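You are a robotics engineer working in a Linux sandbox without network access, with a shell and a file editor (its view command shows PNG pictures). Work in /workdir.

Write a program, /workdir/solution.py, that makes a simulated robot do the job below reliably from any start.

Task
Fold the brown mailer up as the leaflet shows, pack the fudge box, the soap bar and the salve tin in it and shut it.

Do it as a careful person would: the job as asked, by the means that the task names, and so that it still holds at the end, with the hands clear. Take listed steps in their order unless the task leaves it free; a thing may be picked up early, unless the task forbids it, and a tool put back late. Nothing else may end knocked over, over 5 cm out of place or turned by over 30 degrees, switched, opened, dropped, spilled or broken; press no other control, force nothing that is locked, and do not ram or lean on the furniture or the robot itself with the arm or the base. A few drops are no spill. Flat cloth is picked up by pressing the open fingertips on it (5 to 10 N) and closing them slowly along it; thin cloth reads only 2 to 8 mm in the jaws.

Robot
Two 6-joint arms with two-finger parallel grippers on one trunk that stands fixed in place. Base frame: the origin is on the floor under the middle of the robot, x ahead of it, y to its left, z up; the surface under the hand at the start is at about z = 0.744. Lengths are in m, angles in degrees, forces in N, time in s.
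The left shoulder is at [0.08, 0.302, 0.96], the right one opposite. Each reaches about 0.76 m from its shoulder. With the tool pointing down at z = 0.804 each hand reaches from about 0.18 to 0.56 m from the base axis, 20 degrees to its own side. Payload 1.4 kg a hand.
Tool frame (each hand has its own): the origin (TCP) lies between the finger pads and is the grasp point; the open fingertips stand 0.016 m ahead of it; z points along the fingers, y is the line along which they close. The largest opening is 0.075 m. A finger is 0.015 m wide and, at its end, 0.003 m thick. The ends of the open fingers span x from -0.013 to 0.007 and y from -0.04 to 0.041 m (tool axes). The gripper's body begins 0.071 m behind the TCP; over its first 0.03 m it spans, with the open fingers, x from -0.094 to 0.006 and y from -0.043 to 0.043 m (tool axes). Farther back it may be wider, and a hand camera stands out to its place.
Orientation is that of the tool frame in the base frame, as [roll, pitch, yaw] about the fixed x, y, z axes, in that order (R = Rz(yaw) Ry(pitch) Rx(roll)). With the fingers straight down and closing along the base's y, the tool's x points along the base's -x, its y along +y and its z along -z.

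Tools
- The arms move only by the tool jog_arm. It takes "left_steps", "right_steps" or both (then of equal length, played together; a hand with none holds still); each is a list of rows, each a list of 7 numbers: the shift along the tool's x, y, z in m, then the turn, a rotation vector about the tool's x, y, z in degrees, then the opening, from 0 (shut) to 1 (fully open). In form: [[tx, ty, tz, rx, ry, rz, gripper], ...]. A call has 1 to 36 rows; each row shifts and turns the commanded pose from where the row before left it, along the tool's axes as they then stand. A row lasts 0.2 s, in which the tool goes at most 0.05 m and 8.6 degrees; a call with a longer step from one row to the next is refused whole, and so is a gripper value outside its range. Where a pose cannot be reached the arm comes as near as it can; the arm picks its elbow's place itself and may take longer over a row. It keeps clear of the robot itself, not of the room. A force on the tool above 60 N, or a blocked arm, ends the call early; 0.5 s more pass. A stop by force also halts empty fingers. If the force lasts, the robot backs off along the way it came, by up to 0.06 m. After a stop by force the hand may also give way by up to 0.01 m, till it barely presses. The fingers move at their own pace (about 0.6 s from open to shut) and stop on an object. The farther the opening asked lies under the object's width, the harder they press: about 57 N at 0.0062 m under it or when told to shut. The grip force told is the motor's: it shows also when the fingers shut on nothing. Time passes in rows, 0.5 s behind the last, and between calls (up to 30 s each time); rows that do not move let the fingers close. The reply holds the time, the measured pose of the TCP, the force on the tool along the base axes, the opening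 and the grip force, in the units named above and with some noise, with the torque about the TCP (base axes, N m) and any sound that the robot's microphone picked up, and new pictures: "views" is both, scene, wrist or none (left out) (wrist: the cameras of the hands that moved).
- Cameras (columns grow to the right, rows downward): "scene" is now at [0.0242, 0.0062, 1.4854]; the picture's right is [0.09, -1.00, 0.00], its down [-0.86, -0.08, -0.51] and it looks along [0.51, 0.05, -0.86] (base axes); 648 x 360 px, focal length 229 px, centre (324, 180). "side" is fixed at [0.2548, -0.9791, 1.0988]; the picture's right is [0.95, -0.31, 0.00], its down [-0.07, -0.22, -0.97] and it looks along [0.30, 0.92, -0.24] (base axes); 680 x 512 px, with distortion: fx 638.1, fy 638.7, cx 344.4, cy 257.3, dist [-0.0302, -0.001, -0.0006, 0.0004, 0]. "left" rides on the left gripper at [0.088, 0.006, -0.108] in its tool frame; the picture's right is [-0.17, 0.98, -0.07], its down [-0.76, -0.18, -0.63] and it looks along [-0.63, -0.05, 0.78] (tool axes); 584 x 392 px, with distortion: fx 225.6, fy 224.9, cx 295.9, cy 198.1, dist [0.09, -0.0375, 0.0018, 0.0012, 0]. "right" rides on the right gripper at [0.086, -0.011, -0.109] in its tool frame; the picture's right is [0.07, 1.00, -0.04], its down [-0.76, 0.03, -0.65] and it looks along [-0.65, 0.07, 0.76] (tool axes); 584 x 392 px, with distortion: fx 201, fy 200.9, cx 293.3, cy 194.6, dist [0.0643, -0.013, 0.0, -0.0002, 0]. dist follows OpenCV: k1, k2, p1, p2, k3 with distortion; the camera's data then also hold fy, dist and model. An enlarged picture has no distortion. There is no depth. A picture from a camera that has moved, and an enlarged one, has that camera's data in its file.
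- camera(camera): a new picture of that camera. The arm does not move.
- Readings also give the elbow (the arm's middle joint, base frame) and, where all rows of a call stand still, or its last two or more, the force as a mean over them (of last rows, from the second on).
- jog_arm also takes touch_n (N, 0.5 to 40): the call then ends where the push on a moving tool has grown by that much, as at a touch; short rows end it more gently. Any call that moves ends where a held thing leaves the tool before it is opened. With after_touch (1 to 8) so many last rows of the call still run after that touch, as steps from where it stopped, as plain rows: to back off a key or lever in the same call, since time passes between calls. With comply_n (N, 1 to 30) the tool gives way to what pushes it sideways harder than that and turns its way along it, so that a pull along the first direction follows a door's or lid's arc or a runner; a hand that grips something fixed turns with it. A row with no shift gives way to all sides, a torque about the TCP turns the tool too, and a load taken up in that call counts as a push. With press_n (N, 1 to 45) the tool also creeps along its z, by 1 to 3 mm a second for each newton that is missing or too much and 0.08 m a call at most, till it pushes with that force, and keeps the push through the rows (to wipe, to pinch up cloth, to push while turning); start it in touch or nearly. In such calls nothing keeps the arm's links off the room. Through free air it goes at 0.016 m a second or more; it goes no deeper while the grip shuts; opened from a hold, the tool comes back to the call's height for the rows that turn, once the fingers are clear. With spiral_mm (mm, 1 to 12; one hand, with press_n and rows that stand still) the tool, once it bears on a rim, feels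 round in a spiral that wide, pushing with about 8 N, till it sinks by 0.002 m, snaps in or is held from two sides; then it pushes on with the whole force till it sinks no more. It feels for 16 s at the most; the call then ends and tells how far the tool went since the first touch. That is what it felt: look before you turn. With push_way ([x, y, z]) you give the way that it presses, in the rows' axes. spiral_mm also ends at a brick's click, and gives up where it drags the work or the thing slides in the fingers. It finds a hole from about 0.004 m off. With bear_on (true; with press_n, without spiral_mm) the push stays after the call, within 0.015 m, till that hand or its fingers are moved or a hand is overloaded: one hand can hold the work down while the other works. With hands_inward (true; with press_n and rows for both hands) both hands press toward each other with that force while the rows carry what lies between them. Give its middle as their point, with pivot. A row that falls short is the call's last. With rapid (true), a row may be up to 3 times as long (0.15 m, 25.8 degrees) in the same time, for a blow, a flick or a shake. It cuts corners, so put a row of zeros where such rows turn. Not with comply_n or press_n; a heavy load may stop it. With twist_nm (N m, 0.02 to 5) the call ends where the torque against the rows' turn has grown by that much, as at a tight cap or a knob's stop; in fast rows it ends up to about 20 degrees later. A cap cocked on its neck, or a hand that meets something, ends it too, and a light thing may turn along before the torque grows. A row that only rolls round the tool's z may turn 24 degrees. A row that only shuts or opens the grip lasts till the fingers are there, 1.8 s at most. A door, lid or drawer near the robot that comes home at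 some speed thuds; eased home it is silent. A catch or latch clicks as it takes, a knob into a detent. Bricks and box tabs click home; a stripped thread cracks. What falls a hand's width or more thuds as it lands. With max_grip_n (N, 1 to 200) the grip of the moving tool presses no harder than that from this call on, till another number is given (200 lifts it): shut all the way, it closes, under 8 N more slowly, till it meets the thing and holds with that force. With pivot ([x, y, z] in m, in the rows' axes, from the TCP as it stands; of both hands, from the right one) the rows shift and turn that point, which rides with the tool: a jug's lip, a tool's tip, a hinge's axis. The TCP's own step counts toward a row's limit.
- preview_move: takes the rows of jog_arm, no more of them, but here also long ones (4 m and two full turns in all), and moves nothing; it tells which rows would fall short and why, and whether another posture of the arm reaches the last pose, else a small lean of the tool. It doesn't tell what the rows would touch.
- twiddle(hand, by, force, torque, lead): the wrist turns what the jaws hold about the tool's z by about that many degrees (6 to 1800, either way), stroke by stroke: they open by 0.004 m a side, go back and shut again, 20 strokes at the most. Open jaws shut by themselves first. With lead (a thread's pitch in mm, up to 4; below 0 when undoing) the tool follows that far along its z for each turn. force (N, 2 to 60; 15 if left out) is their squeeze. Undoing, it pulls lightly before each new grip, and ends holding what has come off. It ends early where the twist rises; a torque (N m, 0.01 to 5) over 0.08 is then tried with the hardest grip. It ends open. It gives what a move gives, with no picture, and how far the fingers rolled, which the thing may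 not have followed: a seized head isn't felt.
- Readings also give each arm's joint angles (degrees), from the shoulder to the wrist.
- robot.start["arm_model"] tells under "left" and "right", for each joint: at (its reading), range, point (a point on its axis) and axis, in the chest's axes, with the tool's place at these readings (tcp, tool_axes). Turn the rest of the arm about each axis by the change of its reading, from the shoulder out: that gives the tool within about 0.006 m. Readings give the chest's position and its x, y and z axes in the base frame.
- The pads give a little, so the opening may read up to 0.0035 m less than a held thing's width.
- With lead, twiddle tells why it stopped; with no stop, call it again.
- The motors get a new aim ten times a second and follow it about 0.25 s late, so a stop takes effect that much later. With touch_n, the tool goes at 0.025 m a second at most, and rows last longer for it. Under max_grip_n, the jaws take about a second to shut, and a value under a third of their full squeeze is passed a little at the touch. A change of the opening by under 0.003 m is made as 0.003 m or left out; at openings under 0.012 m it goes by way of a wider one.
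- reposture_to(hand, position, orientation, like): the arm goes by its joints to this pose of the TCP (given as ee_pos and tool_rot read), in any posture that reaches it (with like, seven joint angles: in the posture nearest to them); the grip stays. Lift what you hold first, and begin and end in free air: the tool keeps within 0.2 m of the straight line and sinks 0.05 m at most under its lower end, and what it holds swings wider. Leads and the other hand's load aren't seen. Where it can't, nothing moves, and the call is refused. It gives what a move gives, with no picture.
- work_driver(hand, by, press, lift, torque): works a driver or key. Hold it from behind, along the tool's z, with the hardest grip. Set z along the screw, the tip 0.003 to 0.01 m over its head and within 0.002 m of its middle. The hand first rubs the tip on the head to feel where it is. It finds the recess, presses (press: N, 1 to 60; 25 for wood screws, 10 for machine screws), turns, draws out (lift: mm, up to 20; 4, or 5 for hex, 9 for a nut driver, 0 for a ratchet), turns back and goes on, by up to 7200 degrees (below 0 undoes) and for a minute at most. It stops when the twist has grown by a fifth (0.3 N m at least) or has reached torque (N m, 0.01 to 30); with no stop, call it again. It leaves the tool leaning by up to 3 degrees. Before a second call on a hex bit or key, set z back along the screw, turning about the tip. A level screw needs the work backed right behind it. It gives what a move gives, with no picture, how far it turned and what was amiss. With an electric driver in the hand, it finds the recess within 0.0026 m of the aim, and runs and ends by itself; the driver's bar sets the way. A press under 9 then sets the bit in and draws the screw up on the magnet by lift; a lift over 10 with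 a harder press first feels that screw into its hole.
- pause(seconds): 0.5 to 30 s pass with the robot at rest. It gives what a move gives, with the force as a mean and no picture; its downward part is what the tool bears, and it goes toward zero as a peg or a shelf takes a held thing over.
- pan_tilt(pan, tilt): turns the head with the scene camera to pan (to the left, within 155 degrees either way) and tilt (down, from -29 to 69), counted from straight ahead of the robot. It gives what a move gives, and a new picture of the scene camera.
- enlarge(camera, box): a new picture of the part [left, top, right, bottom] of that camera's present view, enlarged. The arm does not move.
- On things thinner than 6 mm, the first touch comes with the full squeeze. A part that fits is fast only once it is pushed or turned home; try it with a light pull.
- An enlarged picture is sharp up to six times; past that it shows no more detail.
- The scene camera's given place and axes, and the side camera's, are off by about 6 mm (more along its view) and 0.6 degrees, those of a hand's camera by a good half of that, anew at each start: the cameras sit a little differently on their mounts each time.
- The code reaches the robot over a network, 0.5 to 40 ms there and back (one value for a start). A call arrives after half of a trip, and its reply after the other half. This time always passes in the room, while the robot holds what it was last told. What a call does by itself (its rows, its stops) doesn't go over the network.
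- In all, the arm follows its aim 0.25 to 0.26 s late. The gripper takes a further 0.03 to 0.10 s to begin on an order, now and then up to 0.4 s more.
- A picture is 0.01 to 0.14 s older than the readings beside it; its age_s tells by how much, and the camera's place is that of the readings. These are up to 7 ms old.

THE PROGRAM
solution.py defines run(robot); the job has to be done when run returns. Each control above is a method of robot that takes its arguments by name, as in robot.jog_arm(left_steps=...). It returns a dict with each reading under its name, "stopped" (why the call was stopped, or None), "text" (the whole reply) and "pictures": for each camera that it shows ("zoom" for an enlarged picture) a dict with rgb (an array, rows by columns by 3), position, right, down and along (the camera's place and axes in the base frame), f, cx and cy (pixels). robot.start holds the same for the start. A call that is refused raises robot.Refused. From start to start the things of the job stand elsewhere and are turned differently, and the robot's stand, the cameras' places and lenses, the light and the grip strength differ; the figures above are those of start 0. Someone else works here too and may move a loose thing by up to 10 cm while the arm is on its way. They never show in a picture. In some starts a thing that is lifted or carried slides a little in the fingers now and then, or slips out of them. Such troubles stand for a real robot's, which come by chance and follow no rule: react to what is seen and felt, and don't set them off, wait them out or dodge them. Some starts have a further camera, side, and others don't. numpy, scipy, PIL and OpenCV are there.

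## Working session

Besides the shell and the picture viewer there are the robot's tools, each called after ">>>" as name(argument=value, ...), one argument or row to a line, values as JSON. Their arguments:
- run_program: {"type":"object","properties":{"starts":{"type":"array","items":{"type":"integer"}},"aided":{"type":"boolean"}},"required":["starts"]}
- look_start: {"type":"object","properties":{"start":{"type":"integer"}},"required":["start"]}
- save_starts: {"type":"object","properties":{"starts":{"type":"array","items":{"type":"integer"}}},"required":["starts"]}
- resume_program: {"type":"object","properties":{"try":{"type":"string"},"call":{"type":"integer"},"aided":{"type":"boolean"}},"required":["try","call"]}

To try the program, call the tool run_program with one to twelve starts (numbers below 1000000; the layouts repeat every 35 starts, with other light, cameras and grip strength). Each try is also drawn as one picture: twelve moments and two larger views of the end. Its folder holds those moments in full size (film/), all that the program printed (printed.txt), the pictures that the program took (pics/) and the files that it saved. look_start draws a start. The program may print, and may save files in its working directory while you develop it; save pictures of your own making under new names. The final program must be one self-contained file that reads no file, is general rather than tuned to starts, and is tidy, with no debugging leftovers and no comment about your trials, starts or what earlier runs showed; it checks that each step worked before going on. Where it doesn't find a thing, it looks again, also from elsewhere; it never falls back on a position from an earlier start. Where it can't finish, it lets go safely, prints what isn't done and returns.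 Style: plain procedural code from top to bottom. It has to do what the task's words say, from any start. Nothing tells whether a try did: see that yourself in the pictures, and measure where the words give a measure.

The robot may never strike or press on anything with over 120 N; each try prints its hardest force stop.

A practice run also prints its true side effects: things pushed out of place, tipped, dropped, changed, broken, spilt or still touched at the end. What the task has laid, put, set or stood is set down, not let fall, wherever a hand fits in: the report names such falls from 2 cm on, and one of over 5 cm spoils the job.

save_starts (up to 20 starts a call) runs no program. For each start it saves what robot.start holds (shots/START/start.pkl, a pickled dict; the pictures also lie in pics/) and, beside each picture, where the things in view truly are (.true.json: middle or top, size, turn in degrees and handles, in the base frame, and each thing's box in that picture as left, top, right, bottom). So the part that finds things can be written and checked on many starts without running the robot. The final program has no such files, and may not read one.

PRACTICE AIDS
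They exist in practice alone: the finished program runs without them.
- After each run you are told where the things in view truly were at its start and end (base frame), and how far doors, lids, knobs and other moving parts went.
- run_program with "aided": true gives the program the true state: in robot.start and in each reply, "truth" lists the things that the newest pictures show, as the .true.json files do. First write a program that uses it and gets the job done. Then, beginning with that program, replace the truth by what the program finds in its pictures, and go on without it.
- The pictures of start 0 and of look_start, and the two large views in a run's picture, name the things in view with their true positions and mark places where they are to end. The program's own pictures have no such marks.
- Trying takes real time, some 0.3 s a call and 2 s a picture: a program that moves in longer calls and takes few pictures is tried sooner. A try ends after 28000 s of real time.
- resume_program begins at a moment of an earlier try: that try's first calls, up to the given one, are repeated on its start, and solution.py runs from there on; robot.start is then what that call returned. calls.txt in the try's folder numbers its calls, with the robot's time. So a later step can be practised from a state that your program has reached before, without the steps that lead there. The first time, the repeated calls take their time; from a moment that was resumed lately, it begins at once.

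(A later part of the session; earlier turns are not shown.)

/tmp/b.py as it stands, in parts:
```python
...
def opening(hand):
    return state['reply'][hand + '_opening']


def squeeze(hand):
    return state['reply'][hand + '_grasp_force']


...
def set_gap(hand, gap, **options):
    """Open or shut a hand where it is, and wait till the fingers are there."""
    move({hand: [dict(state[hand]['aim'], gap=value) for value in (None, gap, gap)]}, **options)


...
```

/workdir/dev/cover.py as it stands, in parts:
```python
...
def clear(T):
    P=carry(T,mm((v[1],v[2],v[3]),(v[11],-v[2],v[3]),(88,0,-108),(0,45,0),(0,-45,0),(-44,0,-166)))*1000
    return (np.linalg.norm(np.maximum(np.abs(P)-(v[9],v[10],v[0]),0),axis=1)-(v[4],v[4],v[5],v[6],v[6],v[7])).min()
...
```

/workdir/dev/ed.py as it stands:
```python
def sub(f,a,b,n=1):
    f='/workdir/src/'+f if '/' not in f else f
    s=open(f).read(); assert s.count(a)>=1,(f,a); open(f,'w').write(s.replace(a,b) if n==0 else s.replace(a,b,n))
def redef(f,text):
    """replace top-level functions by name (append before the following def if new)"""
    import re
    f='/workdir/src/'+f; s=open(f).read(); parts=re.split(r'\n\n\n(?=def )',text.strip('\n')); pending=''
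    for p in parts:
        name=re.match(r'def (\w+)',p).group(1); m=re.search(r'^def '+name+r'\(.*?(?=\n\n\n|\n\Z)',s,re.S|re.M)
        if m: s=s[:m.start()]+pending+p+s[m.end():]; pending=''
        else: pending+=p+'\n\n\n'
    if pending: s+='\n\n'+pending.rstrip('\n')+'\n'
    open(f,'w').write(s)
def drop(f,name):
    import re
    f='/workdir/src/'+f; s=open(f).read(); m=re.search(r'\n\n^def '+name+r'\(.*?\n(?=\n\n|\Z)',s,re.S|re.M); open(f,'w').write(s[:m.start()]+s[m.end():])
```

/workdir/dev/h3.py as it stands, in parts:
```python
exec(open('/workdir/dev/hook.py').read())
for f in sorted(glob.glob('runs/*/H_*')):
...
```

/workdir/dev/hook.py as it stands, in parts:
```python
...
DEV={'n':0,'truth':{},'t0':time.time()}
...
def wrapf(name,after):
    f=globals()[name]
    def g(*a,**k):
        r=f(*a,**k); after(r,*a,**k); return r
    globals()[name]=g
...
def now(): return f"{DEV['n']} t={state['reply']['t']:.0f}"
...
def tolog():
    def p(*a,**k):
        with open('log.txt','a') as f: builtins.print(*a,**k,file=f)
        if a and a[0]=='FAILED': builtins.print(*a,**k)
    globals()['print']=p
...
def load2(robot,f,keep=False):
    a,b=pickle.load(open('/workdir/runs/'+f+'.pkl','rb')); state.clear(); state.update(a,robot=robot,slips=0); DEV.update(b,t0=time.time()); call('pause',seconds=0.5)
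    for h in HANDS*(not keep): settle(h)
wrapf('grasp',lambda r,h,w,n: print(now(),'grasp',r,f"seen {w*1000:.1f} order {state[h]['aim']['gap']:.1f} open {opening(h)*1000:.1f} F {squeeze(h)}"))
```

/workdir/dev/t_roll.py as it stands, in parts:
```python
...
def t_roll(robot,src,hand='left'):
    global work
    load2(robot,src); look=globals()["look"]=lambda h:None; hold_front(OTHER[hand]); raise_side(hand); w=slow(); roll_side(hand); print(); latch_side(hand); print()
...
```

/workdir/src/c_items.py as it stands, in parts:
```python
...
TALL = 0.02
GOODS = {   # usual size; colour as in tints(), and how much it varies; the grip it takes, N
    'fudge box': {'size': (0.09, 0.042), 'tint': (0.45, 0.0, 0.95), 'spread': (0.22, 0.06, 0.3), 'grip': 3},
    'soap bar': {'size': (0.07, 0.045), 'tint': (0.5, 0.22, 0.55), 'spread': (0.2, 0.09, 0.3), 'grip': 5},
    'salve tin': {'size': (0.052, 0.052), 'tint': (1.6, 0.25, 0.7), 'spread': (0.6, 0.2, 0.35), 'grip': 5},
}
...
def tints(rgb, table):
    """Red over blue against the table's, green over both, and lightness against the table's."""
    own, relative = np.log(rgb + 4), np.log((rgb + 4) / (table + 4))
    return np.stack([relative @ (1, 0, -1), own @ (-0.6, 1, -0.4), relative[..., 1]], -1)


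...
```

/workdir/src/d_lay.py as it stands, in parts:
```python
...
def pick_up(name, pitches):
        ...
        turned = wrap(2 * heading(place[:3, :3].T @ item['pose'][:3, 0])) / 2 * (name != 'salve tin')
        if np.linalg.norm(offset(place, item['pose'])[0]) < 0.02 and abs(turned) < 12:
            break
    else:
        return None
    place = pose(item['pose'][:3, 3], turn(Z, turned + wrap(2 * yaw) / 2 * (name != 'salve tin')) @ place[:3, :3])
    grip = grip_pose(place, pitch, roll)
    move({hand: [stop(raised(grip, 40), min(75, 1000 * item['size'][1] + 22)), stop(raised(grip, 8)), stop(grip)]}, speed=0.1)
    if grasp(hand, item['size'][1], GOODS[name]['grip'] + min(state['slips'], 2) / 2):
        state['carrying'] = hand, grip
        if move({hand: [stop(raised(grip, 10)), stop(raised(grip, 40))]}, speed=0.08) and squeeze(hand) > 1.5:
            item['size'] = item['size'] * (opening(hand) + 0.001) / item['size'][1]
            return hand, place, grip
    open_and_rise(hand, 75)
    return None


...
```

>>> resume_program(
  try="162_start199",
  call=74,
)

```text
start 199: the program ran to its end; ended at 233 s after 120 calls; force stops 0; side effects: fudge broken; the hand isn't clear of fudge; picture: runs/178_start199/film.png
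truly, at the start (base frame, m): brown mailer middle [0.372, 0.004, 0.732], turned -42.0 degrees; fudge box middle [0.382, 0.309, 0.741], turned 169.0 degrees; brown mailer inside top [0.375, 0.007, 0.734], turned -42.0 degrees; soap bar middle [0.286, 0.228, 0.741], turned 62.0 degrees; salve tin middle [0.25, -0.271, 0.74], turned -87.0 degrees; brown mailer front wall middle [0.312, -0.064, 0.732], turned to 0.0 degrees (shut 90.0, open 0.0); brown mailer right front ear middle [0.403, -0.144, 0.732], turned to -0.0 degrees (shut 90.0, open 0.0); brown mailer left front ear middle [0.222, 0.017, 0.732], turned to -0.0 degrees (shut 90.0, open 0.0); brown mailer right outer wall middle [0.47, -0.083, 0.732], turned to -0.0 degrees (shut 90.0, open 0.0); brown mailer left back ear middle [0.341, 0.152, 0.732], turned to 0.0 degrees (shut 90.0, open 0.0); brown mailer right wall top middle [0.497, -0.107, 0.732], turned to 0.0 degrees (shut 90.0, open 0.0); brown mailer left outer wall middle [0.274, 0.091, 0.732], turned to -0.0 degrees (shut 90.0, open 0.0); brown mailer left wall top middle [0.247, 0.115, 0.732], turned to 0.0 degrees (shut 90.0, open 0.0); brown mailer left inner wall middle [0.221, 0.138, 0.732], turned to 0.0 degrees (shut 90.0, open 0.0); brown mailer right inner wall middle [0.523, -0.13, 0.732], turned to 0.0 degrees (shut 90.0, open 0.0); brown mailer back wall middle [0.433, 0.073, 0.732], turned to -0.0 degrees (shut 90.0, open 0.0)
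truly, at the end (base frame, m): brown mailer middle [0.372, 0.004, 0.732], turned -42.0 degrees; fudge box middle [0.383, 0.308, 0.741], turned 169.0 degrees; brown mailer inside top [0.375, 0.007, 0.734], turned -42.0 degrees; soap bar middle [0.286, 0.228, 0.741], turned 62.0 degrees; salve tin middle [0.25, -0.271, 0.74], turned -87.0 degrees; brown mailer left lid wing middle [0.41, 0.214, 0.732], turned to 0.0 degrees (shut 90.0, open 0.0); brown mailer left back ear middle [0.341, 0.152, 0.732], turned to 0.0 degrees (shut 90.0, open 0.0); brown mailer tuck flap middle [0.55, 0.204, 0.732], turned to -0.0 degrees (shut 90.0, open 0.0); brown mailer lid middle [0.493, 0.14, 0.732], turned to -0.0 degrees (shut 90.0, open 0.0); brown mailer left inner wall middle [0.221, 0.138, 0.732], turned to 0.0 degrees (shut 90.0, open 0.0); brown mailer left wall top middle [0.247, 0.115, 0.732], turned to 0.0 degrees (shut 90.0, open 0.0); brown mailer left outer wall middle [0.274, 0.091, 0.732], turned to -0.0 degrees (shut 90.0, open 0.0); brown mailer back wall middle [0.433, 0.073, 0.732], turned to -0.0 degrees (shut 90.0, open 0.0); brown mailer right lid wing middle [0.576, 0.066, 0.732], turned to 0.0 degrees (shut 90.0, open 0.0); brown mailer left front ear middle [0.222, 0.017, 0.732], turned to -0.0 degrees (shut 90.0, open 0.0); brown mailer right back ear middle [0.523, -0.009, 0.732], turned to 0.0 degrees (shut 90.0, open 0.0)
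truly, parts that move: brown mailer front wall turns from 90 (shut) to 0 (open) degrees: 0 at the start, 0 to 0 on the way, 0 at the end; brown mailer right front ear turns from 90 (shut) to 0 (open) degrees: -0 at the start, -0 to -0 on the way, -0 at the end; brown mailer left front ear turns from 90 (shut) to 0 (open) degrees: -0 at the start, -0 to -0 on the way, -0 at the end; brown mailer right outer wall turns from 90 (shut) to 0 (open) degrees: -0 at the start, -0 to -0 on the way, -0 at the end; brown mailer left back ear turns from 90 (shut) to 0 (open) degrees: 0 at the start, 0 to 0 on the way, 0 at the end; brown mailer right wall top turns from 90 (shut) to 0 (open) degrees: 0 at the start, 0 to 0 on the way, 0 at the end; brown mailer left outer wall turns from 90 (shut) to 0 (open) degrees: -0 at the start, -0 to -0 on the way, -0 at the end; brown mailer left wall top turns from 90 (shut) to 0 (open) degrees: 0 at the start, 0 to 0 on the way, 0 at the end
1 38.2 [0.  1.4 2.7 4.  6.3 7.1] [37.  37.6 37.8 38.2 38.4 38.9]
CRACK 7 40 ['45.6:45.8/0.1', '38.2:39.7/0.0', '45.6:45.8/0.1', '38.2:37.0/6.8', '45.6:46.0/0.0', '38.2:37.6/3.7', '44.4:44.5/0.0', '38.2:37.8/0.0']
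```

```bash
cd /workdir && ls -la hist/171.py && cp hist/171.py best.py
cat > dev/t_grip.py <<'EOF'
import numpy as np
def series(robot,cases):
    rng=np.random.default_rng(1); log=[]
    def go(gs,cap):
        r=robot.jog_arm(left_steps=[[0,0,0,0,0,0,g/75] for g in gs],max_grip_n=cap)
        log.append(f"{gs[-1]:.1f}:{1000*r['left_opening']:.1f}/{r['left_grasp_force']}@{r['t']:.1f}")
        if 'crack' in r['text']: print('CRACK',cap,len(log)//2,log[-5:]); raise SystemExit
        return r['left_grasp_force'],1000*r['left_opening']
    try:
        for cap,b,frm,n in cases:
            out=[]; log.clear()
            for i in range(n):
                go([rng.uniform(frm,frm+3)]*2,200); out.append(go([b]*4,cap))
            print(cap,b,frm,*np.round(np.percentile(out,(0,10,25,50,75,90,100),0).T,1))
    except SystemExit: pass
EOF
cat > solution.py <<'EOF'
exec(open('/workdir/dev/t_grip.py').read())
def run(robot): series(robot,((1,38.2,50,150),(3,38.2,50,150),(1,0,50,100),(7,38.2,50,100)))
EOF
```

```text
-rw-r--r-- 1 agent agent 98418 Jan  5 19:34 hist/171.py
```

>>> resume_program(
  try="162_start199",
  call=74,
)

```text
start 199: the program ran to its end; ended at 1018 s after 612 calls; force stops 0; side effects: fudge broken; fudge is still touched; picture: runs/179_start199/film.png
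truly, at the start (base frame, m): brown mailer middle [0.372, 0.004, 0.732], turned -42.0 degrees; fudge box middle [0.382, 0.309, 0.741], turned 169.0 degrees; brown mailer inside top [0.375, 0.007, 0.734], turned -42.0 degrees; soap bar middle [0.286, 0.228, 0.741], turned 62.0 degrees; salve tin middle [0.25, -0.271, 0.74], turned -87.0 degrees; brown mailer front wall middle [0.312, -0.064, 0.732], turned to 0.0 degrees (shut 90.0, open 0.0); brown mailer right front ear middle [0.403, -0.144, 0.732], turned to -0.0 degrees (shut 90.0, open 0.0); brown mailer left front ear middle [0.222, 0.017, 0.732], turned to -0.0 degrees (shut 90.0, open 0.0); brown mailer right outer wall middle [0.47, -0.083, 0.732], turned to -0.0 degrees (shut 90.0, open 0.0); brown mailer left back ear middle [0.341, 0.152, 0.732], turned to 0.0 degrees (shut 90.0, open 0.0); brown mailer right wall top middle [0.497, -0.107, 0.732], turned to 0.0 degrees (shut 90.0, open 0.0); brown mailer left outer wall middle [0.274, 0.091, 0.732], turned to -0.0 degrees (shut 90.0, open 0.0); brown mailer left wall top middle [0.247, 0.115, 0.732], turned to 0.0 degrees (shut 90.0, open 0.0); brown mailer left inner wall middle [0.221, 0.138, 0.732], turned to 0.0 degrees (shut 90.0, open 0.0); brown mailer right inner wall middle [0.523, -0.13, 0.732], turned to 0.0 degrees (shut 90.0, open 0.0); brown mailer back wall middle [0.433, 0.073, 0.732], turned to -0.0 degrees (shut 90.0, open 0.0)
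truly, at the end (base frame, m): brown mailer middle [0.372, 0.004, 0.732], turned -42.0 degrees; fudge box middle [0.386, 0.309, 0.741], turned 169.0 degrees; brown mailer inside top [0.375, 0.007, 0.734], turned -42.0 degrees; soap bar middle [0.286, 0.228, 0.741], turned 62.0 degrees; salve tin middle [0.25, -0.271, 0.74], turned -87.0 degrees; brown mailer left lid wing middle [0.41, 0.214, 0.732], turned to 0.0 degrees (shut 90.0, open 0.0); brown mailer left back ear middle [0.341, 0.152, 0.732], turned to 0.0 degrees (shut 90.0, open 0.0); brown mailer tuck flap middle [0.55, 0.204, 0.732], turned to -0.0 degrees (shut 90.0, open 0.0); brown mailer lid middle [0.493, 0.14, 0.732], turned to -0.0 degrees (shut 90.0, open 0.0); brown mailer left inner wall middle [0.221, 0.138, 0.732], turned to 0.0 degrees (shut 90.0, open 0.0); brown mailer left wall top middle [0.247, 0.115, 0.732], turned to 0.0 degrees (shut 90.0, open 0.0); brown mailer left outer wall middle [0.274, 0.091, 0.732], turned to -0.0 degrees (shut 90.0, open 0.0); brown mailer back wall middle [0.433, 0.073, 0.732], turned to -0.0 degrees (shut 90.0, open 0.0); brown mailer right lid wing middle [0.576, 0.066, 0.732], turned to 0.0 degrees (shut 90.0, open 0.0); brown mailer left front ear middle [0.222, 0.017, 0.732], turned to -0.0 degrees (shut 90.0, open 0.0); brown mailer right back ear middle [0.523, -0.009, 0.732], turned to 0.0 degrees (shut 90.0, open 0.0)
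truly, parts that move: brown mailer front wall turns from 90 (shut) to 0 (open) degrees: 0 at the start, 0 to 0 on the way, 0 at the end; brown mailer right front ear turns from 90 (shut) to 0 (open) degrees: -0 at the start, -0 to -0 on the way, -0 at the end; brown mailer left front ear turns from 90 (shut) to 0 (open) degrees: -0 at the start, -0 to -0 on the way, -0 at the end; brown mailer right outer wall turns from 90 (shut) to 0 (open) degrees: -0 at the start, -0 to -0 on the way, -0 at the end; brown mailer left back ear turns from 90 (shut) to 0 (open) degrees: 0 at the start, 0 to 0 on the way, 0 at the end; brown mailer right wall top turns from 90 (shut) to 0 (open) degrees: 0 at the start, 0 to 0 on the way, 0 at the end; brown mailer left outer wall turns from 90 (shut) to 0 (open) degrees: -0 at the start, -0 to -0 on the way, -0 at the end; brown mailer left wall top turns from 90 (shut) to 0 (open) degrees: 0 at the start, 0 to 0 on the way, 0 at the end
1 38.2 50 [0.  0.9 1.7 2.8 4.6 6.2 7.5] [37.  37.2 37.4 37.8 38.2 38.6 38.9]
3 38.2 50 [0.  0.1 0.9 1.8 3.5 4.9 7. ] [37.  37.2 37.6 38.  38.4 38.9 39.3]
CRACK 1 6 ['0.0:37.2/4.8@1010.4', '51.3:51.0/0.0@1011.5', '0.0:37.2/5.6@1013.9', '51.7:52.1/0.1@1015.0', '0.0:32.1/10.6@1017.8']
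```

```bash
cd /workdir && cp best.py solution.py
```

```text
(no output)
```

```bash
cd /workdir; python3 - <<'EOF'
exec(open('dev/ed.py').read())
redef('d_lay.py','''
def grasp(hand, name):
    """Shut the fingers on an item till they press. False if nothing of about its width is there.

    A light grip is overshot at the touch, enough to crush a carton. So the fingers shut stroke by stroke, each time
    to just as far under the narrowest free opening as the item bears.
    """
    width, newtons = 1000 * state['goods'][name]['size'][1], GOODS[name]['grip'] + min(state['slips'], 2) / 2
    free = width + 5
    for _ in range(40):
        set_gap(hand, free + 12, max_grip_n=200)
        set_gap(hand, free - GOODS[name]['bite'], wait=0.4, max_grip_n=newtons)
        free = min(free, 1000 * opening(hand) + squeeze(hand) / 5)
        if squeeze(hand) > 0.8 * newtons or free < width - 8:
            return abs(1000 * opening(hand) - width) < 8
    return False
''')
sub('d_lay.py',"if grasp(hand, item['size'][1], GOODS[name]['grip'] + min(state['slips'], 2) / 2):","if grasp(hand, name):")
sub('c_items.py',"GOODS = {   # usual size; colour as in tints(), and how much it varies; the grip it takes, N","# Usual size; colour as in tints(), and how much it varies; the grip, in N and in mm asked under the item's width.\nGOODS = {")
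sub('c_items.py',"'grip': 3}","'grip': 3, 'bite': 0.35}")
sub('c_items.py',"'grip': 5}","'grip': 6, 'bite': 15}",0)
sub('/workdir/dev/hook.py','''lambda r,h,w,n: print(now(),'grasp',r,f"seen {w*1000:.1f}''','''lambda r,h,n: print(now(),'grasp',r,f"{n[:4]} seen {state['goods'][n]['size'][1]*1000:.1f}''')
EOF
cat > solution.py <<'EOF'
exec(open('/workdir/dev/hook.py').read()); exec(open('/workdir/dev/t_roll.py').read())
def run(robot):
    load2(robot,'162_start199/S_cal'); tolog(); rng=np.random.default_rng(2); out=[]
    for i in range(60):
        state['goods']['fudge box']={'size':(0.085,rng.uniform(0.036,0.038) if i>9 else 0.041)}; n=DEV['n']; t=state['reply']['t']
        ok=grasp('left','fudge box'); out.append((squeeze('left'),1000*opening('left'),DEV['n']-n,state['reply']['t']-t))
        if not ok or opening('left')<0.036: break
    builtins.print(len(out),out[-1],*np.round(np.percentile(out,(0,10,50,90,100),0).T,1))
EOF
```

```text
(no output)
```

>>> resume_program(
  try="162_start199",
  call=74,
)

```text
start 199: the program ran to its end; ended at 213 s after 83 calls; force stops 0; side effects: the hand isn't clear of fudge; picture: runs/180_start199/film.png
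truly, at the start (base frame, m): brown mailer middle [0.372, 0.004, 0.732], turned -42.0 degrees; fudge box middle [0.382, 0.309, 0.741], turned 169.0 degrees; brown mailer inside top [0.375, 0.007, 0.734], turned -42.0 degrees; soap bar middle [0.286, 0.228, 0.741], turned 62.0 degrees; salve tin middle [0.25, -0.271, 0.74], turned -87.0 degrees; brown mailer front wall middle [0.312, -0.064, 0.732], turned to 0.0 degrees (shut 90.0, open 0.0); brown mailer right front ear middle [0.403, -0.144, 0.732], turned to -0.0 degrees (shut 90.0, open 0.0); brown mailer left front ear middle [0.222, 0.017, 0.732], turned to -0.0 degrees (shut 90.0, open 0.0); brown mailer right outer wall middle [0.47, -0.083, 0.732], turned to -0.0 degrees (shut 90.0, open 0.0); brown mailer left back ear middle [0.341, 0.152, 0.732], turned to 0.0 degrees (shut 90.0, open 0.0); brown mailer right wall top middle [0.497, -0.107, 0.732], turned to 0.0 degrees (shut 90.0, open 0.0); brown mailer left outer wall middle [0.274, 0.091, 0.732], turned to -0.0 degrees (shut 90.0, open 0.0); brown mailer left wall top middle [0.247, 0.115, 0.732], turned to 0.0 degrees (shut 90.0, open 0.0); brown mailer left inner wall middle [0.221, 0.138, 0.732], turned to 0.0 degrees (shut 90.0, open 0.0); brown mailer right inner wall middle [0.523, -0.13, 0.732], turned to 0.0 degrees (shut 90.0, open 0.0); brown mailer back wall middle [0.433, 0.073, 0.732], turned to -0.0 degrees (shut 90.0, open 0.0)
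truly, at the end (base frame, m): brown mailer middle [0.372, 0.004, 0.732], turned -42.0 degrees; fudge box middle [0.382, 0.309, 0.741], turned 169.0 degrees; brown mailer inside top [0.375, 0.007, 0.734], turned -42.0 degrees; soap bar middle [0.286, 0.228, 0.741], turned 62.0 degrees; salve tin middle [0.25, -0.271, 0.74], turned -87.0 degrees; brown mailer left lid wing middle [0.41, 0.214, 0.732], turned to 0.0 degrees (shut 90.0, open 0.0); brown mailer left back ear middle [0.341, 0.152, 0.732], turned to 0.0 degrees (shut 90.0, open 0.0); brown mailer tuck flap middle [0.55, 0.204, 0.732], turned to -0.0 degrees (shut 90.0, open 0.0); brown mailer lid middle [0.493, 0.14, 0.732], turned to -0.0 degrees (shut 90.0, open 0.0); brown mailer left inner wall middle [0.221, 0.138, 0.732], turned to 0.0 degrees (shut 90.0, open 0.0); brown mailer left wall top middle [0.247, 0.115, 0.732], turned to 0.0 degrees (shut 90.0, open 0.0); brown mailer left outer wall middle [0.274, 0.091, 0.732], turned to -0.0 degrees (shut 90.0, open 0.0); brown mailer back wall middle [0.433, 0.073, 0.732], turned to -0.0 degrees (shut 90.0, open 0.0); brown mailer right lid wing middle [0.576, 0.066, 0.732], turned to 0.0 degrees (shut 90.0, open 0.0); brown mailer left front ear middle [0.222, 0.017, 0.732], turned to -0.0 degrees (shut 90.0, open 0.0); brown mailer right back ear middle [0.523, -0.009, 0.732], turned to 0.0 degrees (shut 90.0, open 0.0)
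truly, parts that move: brown mailer front wall turns from 90 (shut) to 0 (open) degrees: 0 at the start, 0 to 0 on the way, 0 at the end; brown mailer right front ear turns from 90 (shut) to 0 (open) degrees: -0 at the start, -0 to -0 on the way, -0 at the end; brown mailer left front ear turns from 90 (shut) to 0 (open) degrees: -0 at the start, -0 to -0 on the way, -0 at the end; brown mailer right outer wall turns from 90 (shut) to 0 (open) degrees: -0 at the start, -0 to -0 on the way, -0 at the end; brown mailer left back ear turns from 90 (shut) to 0 (open) degrees: 0 at the start, 0 to 0 on the way, 0 at the end; brown mailer right wall top turns from 90 (shut) to 0 (open) degrees: 0 at the start, 0 to 0 on the way, 0 at the end; brown mailer left outer wall turns from 90 (shut) to 0 (open) degrees: -0 at the start, -0 to -0 on the way, -0 at the end; brown mailer left wall top turns from 90 (shut) to 0 (open) degrees: 0 at the start, 0 to 0 on the way, 0 at the end
1 (0.0, 41.2, 80, 132.9) [0. 0. 0. 0. 0.] [41.2 41.2 41.2 41.2 41.2] [80. 80. 80. 80. 80.] [132.9 132.9 132.9 132.9 132.9]
```

```bash
cd /workdir && cp best.py solution.py; grep -c crack runs/180*/log.txt; grep NOTE runs/180*/log.txt | cut -c1-200 | head -3
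```

```text
0
```

```bash
cd /workdir && python3 - <<'EOF'
exec(open('dev/ed.py').read())
redef('d_lay.py','''
def grasp(hand, name):
    """Shut the fingers on an item till they press. False if nothing of about its width is there.

    A light grip is overshot at the touch, enough to crush a carton. So the fingers feel for the item stroke by stroke,
    and are never asked to shut farther under its width than it bears.
    """
    width, newtons = 1000 * state['goods'][name]['size'][1], GOODS[name]['grip'] + min(state['slips'], 2) / 2
    free = width + 5
    for stroke in range(40):
        set_gap(hand, free + 12 + 0.7 * stroke % 3, max_grip_n=200)
        set_gap(hand, free - GOODS[name]['bite'], wait=0.4, max_grip_n=newtons)
        gap = 1000 * opening(hand)
        if squeeze(hand) > 0.8 * newtons or gap < width - 8:
            return abs(gap - width) < 8
        free = gap + squeeze(hand) / 5 if squeeze(hand) > 0.5 else min(gap, free - 0.25)
    return False
''')
EOF
cat > solution.py <<'EOF'
exec(open('/workdir/dev/hook.py').read()); exec(open('/workdir/dev/t_roll.py').read())
def run(robot):
    load2(robot,'162_start199/S_cal'); tolog(); rng=np.random.default_rng(2); out=[]
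    wrapf('set_gap',lambda r,h,g,**k: k['max_grip_n']<99 and print(f"{g:.1f}:{1000*opening(h):.1f}/{squeeze(h)}",end=' '))
    for i in range(100):
        state['goods']['fudge box']={'size':(0.085,rng.uniform(0.035,0.037) if i>9 else 0.041)}; n=DEV['n']; t=state['reply']['t']
        ok=grasp('left','fudge box'); out.append((squeeze('left'),1000*opening('left'),DEV['n']-n,state['reply']['t']-t))
        if not ok or opening('left')<0.036: break
    builtins.print(len(out),out[-1],*np.round(np.percentile(out,(0,10,50,90,100),0).T,1))
EOF
```

```text
(no output)
```

>>> resume_program(
  try="162_start199",
  call=74,
)

```text
start 199: the program ran to its end; ended at 235 s after 93 calls; force stops 0; side effects: fudge broken; fudge is still touched; picture: runs/181_start199/film.png
truly, at the start (base frame, m): brown mailer middle [0.372, 0.004, 0.732], turned -42.0 degrees; fudge box middle [0.382, 0.309, 0.741], turned 169.0 degrees; brown mailer inside top [0.375, 0.007, 0.734], turned -42.0 degrees; soap bar middle [0.286, 0.228, 0.741], turned 62.0 degrees; salve tin middle [0.25, -0.271, 0.74], turned -87.0 degrees; brown mailer front wall middle [0.312, -0.064, 0.732], turned to 0.0 degrees (shut 90.0, open 0.0); brown mailer right front ear middle [0.403, -0.144, 0.732], turned to -0.0 degrees (shut 90.0, open 0.0); brown mailer left front ear middle [0.222, 0.017, 0.732], turned to -0.0 degrees (shut 90.0, open 0.0); brown mailer right outer wall middle [0.47, -0.083, 0.732], turned to -0.0 degrees (shut 90.0, open 0.0); brown mailer left back ear middle [0.341, 0.152, 0.732], turned to 0.0 degrees (shut 90.0, open 0.0); brown mailer right wall top middle [0.497, -0.107, 0.732], turned to 0.0 degrees (shut 90.0, open 0.0); brown mailer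 left outer wall middle [0.274, 0.091, 0.732], turned to -0.0 degrees (shut 90.0, open 0.0); brown mailer left wall top middle [0.247, 0.115, 0.732], turned to 0.0 degrees (shut 90.0, open 0.0); brown mailer left inner wall middle [0.221, 0.138, 0.732], turned to 0.0 degrees (shut 90.0, open 0.0); brown mailer right inner wall middle [0.523, -0.13, 0.732], turned to 0.0 degrees (shut 90.0, open 0.0); brown mailer back wall middle [0.433, 0.073, 0.732], turned to -0.0 degrees (shut 90.0, open 0.0)
truly, at the end (base frame, m): brown mailer middle [0.372, 0.004, 0.732], turned -42.0 degrees; fudge box middle [0.382, 0.308, 0.741], turned 169.0 degrees; brown mailer inside top [0.375, 0.007, 0.734], turned -42.0 degrees; soap bar middle [0.286, 0.228, 0.741], turned 62.0 degrees; salve tin middle [0.25, -0.271, 0.74], turned -87.0 degrees; brown mailer left lid wing middle [0.41, 0.214, 0.732], turned to 0.0 degrees (shut 90.0, open 0.0); brown mailer left back ear middle [0.341, 0.152, 0.732], turned to 0.0 degrees (shut 90.0, open 0.0); brown mailer tuck flap middle [0.55, 0.204, 0.732], turned to -0.0 degrees (shut 90.0, open 0.0); brown mailer lid middle [0.493, 0.14, 0.732], turned to -0.0 degrees (shut 90.0, open 0.0); brown mailer left inner wall middle [0.221, 0.138, 0.732], turned to 0.0 degrees (shut 90.0, open 0.0); brown mailer left wall top middle [0.247, 0.115, 0.732], turned to 0.0 degrees (shut 90.0, open 0.0); brown mailer left outer wall middle [0.274, 0.091, 0.732], turned to -0.0 degrees (shut 90.0, open 0.0); brown mailer back wall middle [0.433, 0.073, 0.732], turned to -0.0 degrees (shut 90.0, open 0.0); brown mailer right lid wing middle [0.576, 0.066, 0.732], turned to 0.0 degrees (shut 90.0, open 0.0); brown mailer left front ear middle [0.222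, 0.017, 0.732], turned to -0.0 degrees (shut 90.0, open 0.0); brown mailer right back ear middle [0.523, -0.009, 0.732], turned to 0.0 degrees (shut 90.0, open 0.0)
truly, parts that move: brown mailer front wall turns from 90 (shut) to 0 (open) degrees: 0 at the start, 0 to 0 on the way, 0 at the end; brown mailer right front ear turns from 90 (shut) to 0 (open) degrees: -0 at the start, -0 to -0 on the way, -0 at the end; brown mailer left front ear turns from 90 (shut) to 0 (open) degrees: -0 at the start, -0 to -0 on the way, -0 at the end; brown mailer right outer wall turns from 90 (shut) to 0 (open) degrees: -0 at the start, -0 to -0 on the way, -0 at the end; brown mailer left back ear turns from 90 (shut) to 0 (open) degrees: 0 at the start, 0 to 0 on the way, 0 at the end; brown mailer right wall top turns from 90 (shut) to 0 (open) degrees: 0 at the start, 0 to 0 on the way, 0 at the end; brown mailer left outer wall turns from 90 (shut) to 0 (open) degrees: -0 at the start, -0 to -0 on the way, -0 at the end; brown mailer left wall top turns from 90 (shut) to 0 (open) degrees: 0 at the start, 0 to 0 on the way, 0 at the end
3 (0.7, 32.300000000000004, 32, 56.5) [0.7 1.9 6.6 6.8 6.9] [32.3 33.3 37.2 37.4 37.4] [28.  28.4 30.  31.6 32. ] [47.6 48.3 51.2 55.4 56.5]
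```

```bash
cd /workdir && cp best.py solution.py; grep -c crack runs/181*/log.txt; head -4 runs/181*/log.txt | cut -c1-330;  tail -4 runs/181*/log.txt | cut -c1-250
```

```text
1
45.6:46.0/0.0 45.4:46.0/0.0 45.1:46.0/0.0 44.9:44.1/0.0 43.8:44.3/0.0 43.5:44.3/0.0 43.2:43.3/0.0 42.9:42.2/0.0 41.9:41.6/0.1 41.2:41.6/0.1 41.0:39.7/0.2 39.3:38.6/0.4 38.2:38.2/2.2 38.3:39.3/0.1 38.0:37.4/6.6 94 t=131 grasp True fudg seen 41.0 order 38.0 open 37.4 F 6.6
45.6:46.2/0.1 45.4:46.2/0.0 45.1:44.3/0.1 43.9:43.5/0.1 43.1:43.5/0.1 42.9:43.5/0.1 42.6:41.4/0.0 41.0:40.3/0.3 40.0:40.3/0.2 39.7:40.3/0.0 39.5:40.3/0.2 39.2:38.6/1.5 38.5:38.6/0.8 38.4:37.2/6.9 122 t=178 grasp True fudg seen 41.0 order 38.4 open 37.2 F 6.9
45.6:46.2/0.1 45.4:46.4/0.1 45.1:43.5/0.1 43.1:41.4/0.1 41.0:41.4/0.1 40.8:41.4/0.1 40.5:39.5/0.1 39.1:38.4/0.9 140 NOTE ['heard: crack'] None
38.2:38.6/0.1 38.0:38.6/0.0 37.7:38.6/0.1 37.5:36.5/0.1 36.1:35.7/0.0 35.4:35.9/0.0 35.1:33.2/0.2 32.9:32.3/0.7 154 t=235 grasp False fudg seen 41.0 order 32.9 open 32.3 F 0.7
45.6:46.0/0.0 45.4:46.0/0.0 45.1:46.0/0.0 44.9:44.1/0.0 43.8:44.3/0.0 43.5:44.3/0.0 43.2:43.3/0.0 42.9:42.2/0.0 41.9:41.6/0.1 41.2:41.6/0.1 41.0:39.7/0.2 39.3:38.6/0.4 38.2:38.2/2.2 38.3:39.3/0.1 38.0:37.4/6.6 94 t=131 grasp True fudg seen 41.0 order
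45.6:46.2/0.1 45.4:46.2/0.0 45.1:44.3/0.1 43.9:43.5/0.1 43.1:43.5/0.1 42.9:43.5/0.1 42.6:41.4/0.0 41.0:40.3/0.3 40.0:40.3/0.2 39.7:40.3/0.0 39.5:40.3/0.2 39.2:38.6/1.5 38.5:38.6/0.8 38.4:37.2/6.9 122 t=178 grasp True fudg seen 41.0 order 38.4 open 37
45.6:46.2/0.1 45.4:46.4/0.1 45.1:43.5/0.1 43.1:41.4/0.1 41.0:41.4/0.1 40.8:41.4/0.1 40.5:39.5/0.1 39.1:38.4/0.9 140 NOTE ['heard: crack'] None
38.2:38.6/0.1 38.0:38.6/0.0 37.7:38.6/0.1 37.5:36.5/0.1 36.1:35.7/0.0 35.4:35.9/0.0 35.1:33.2/0.2 32.9:32.3/0.7 154 t=235 grasp False fudg seen 41.0 order 32.9 open 32.3 F 0.7
```

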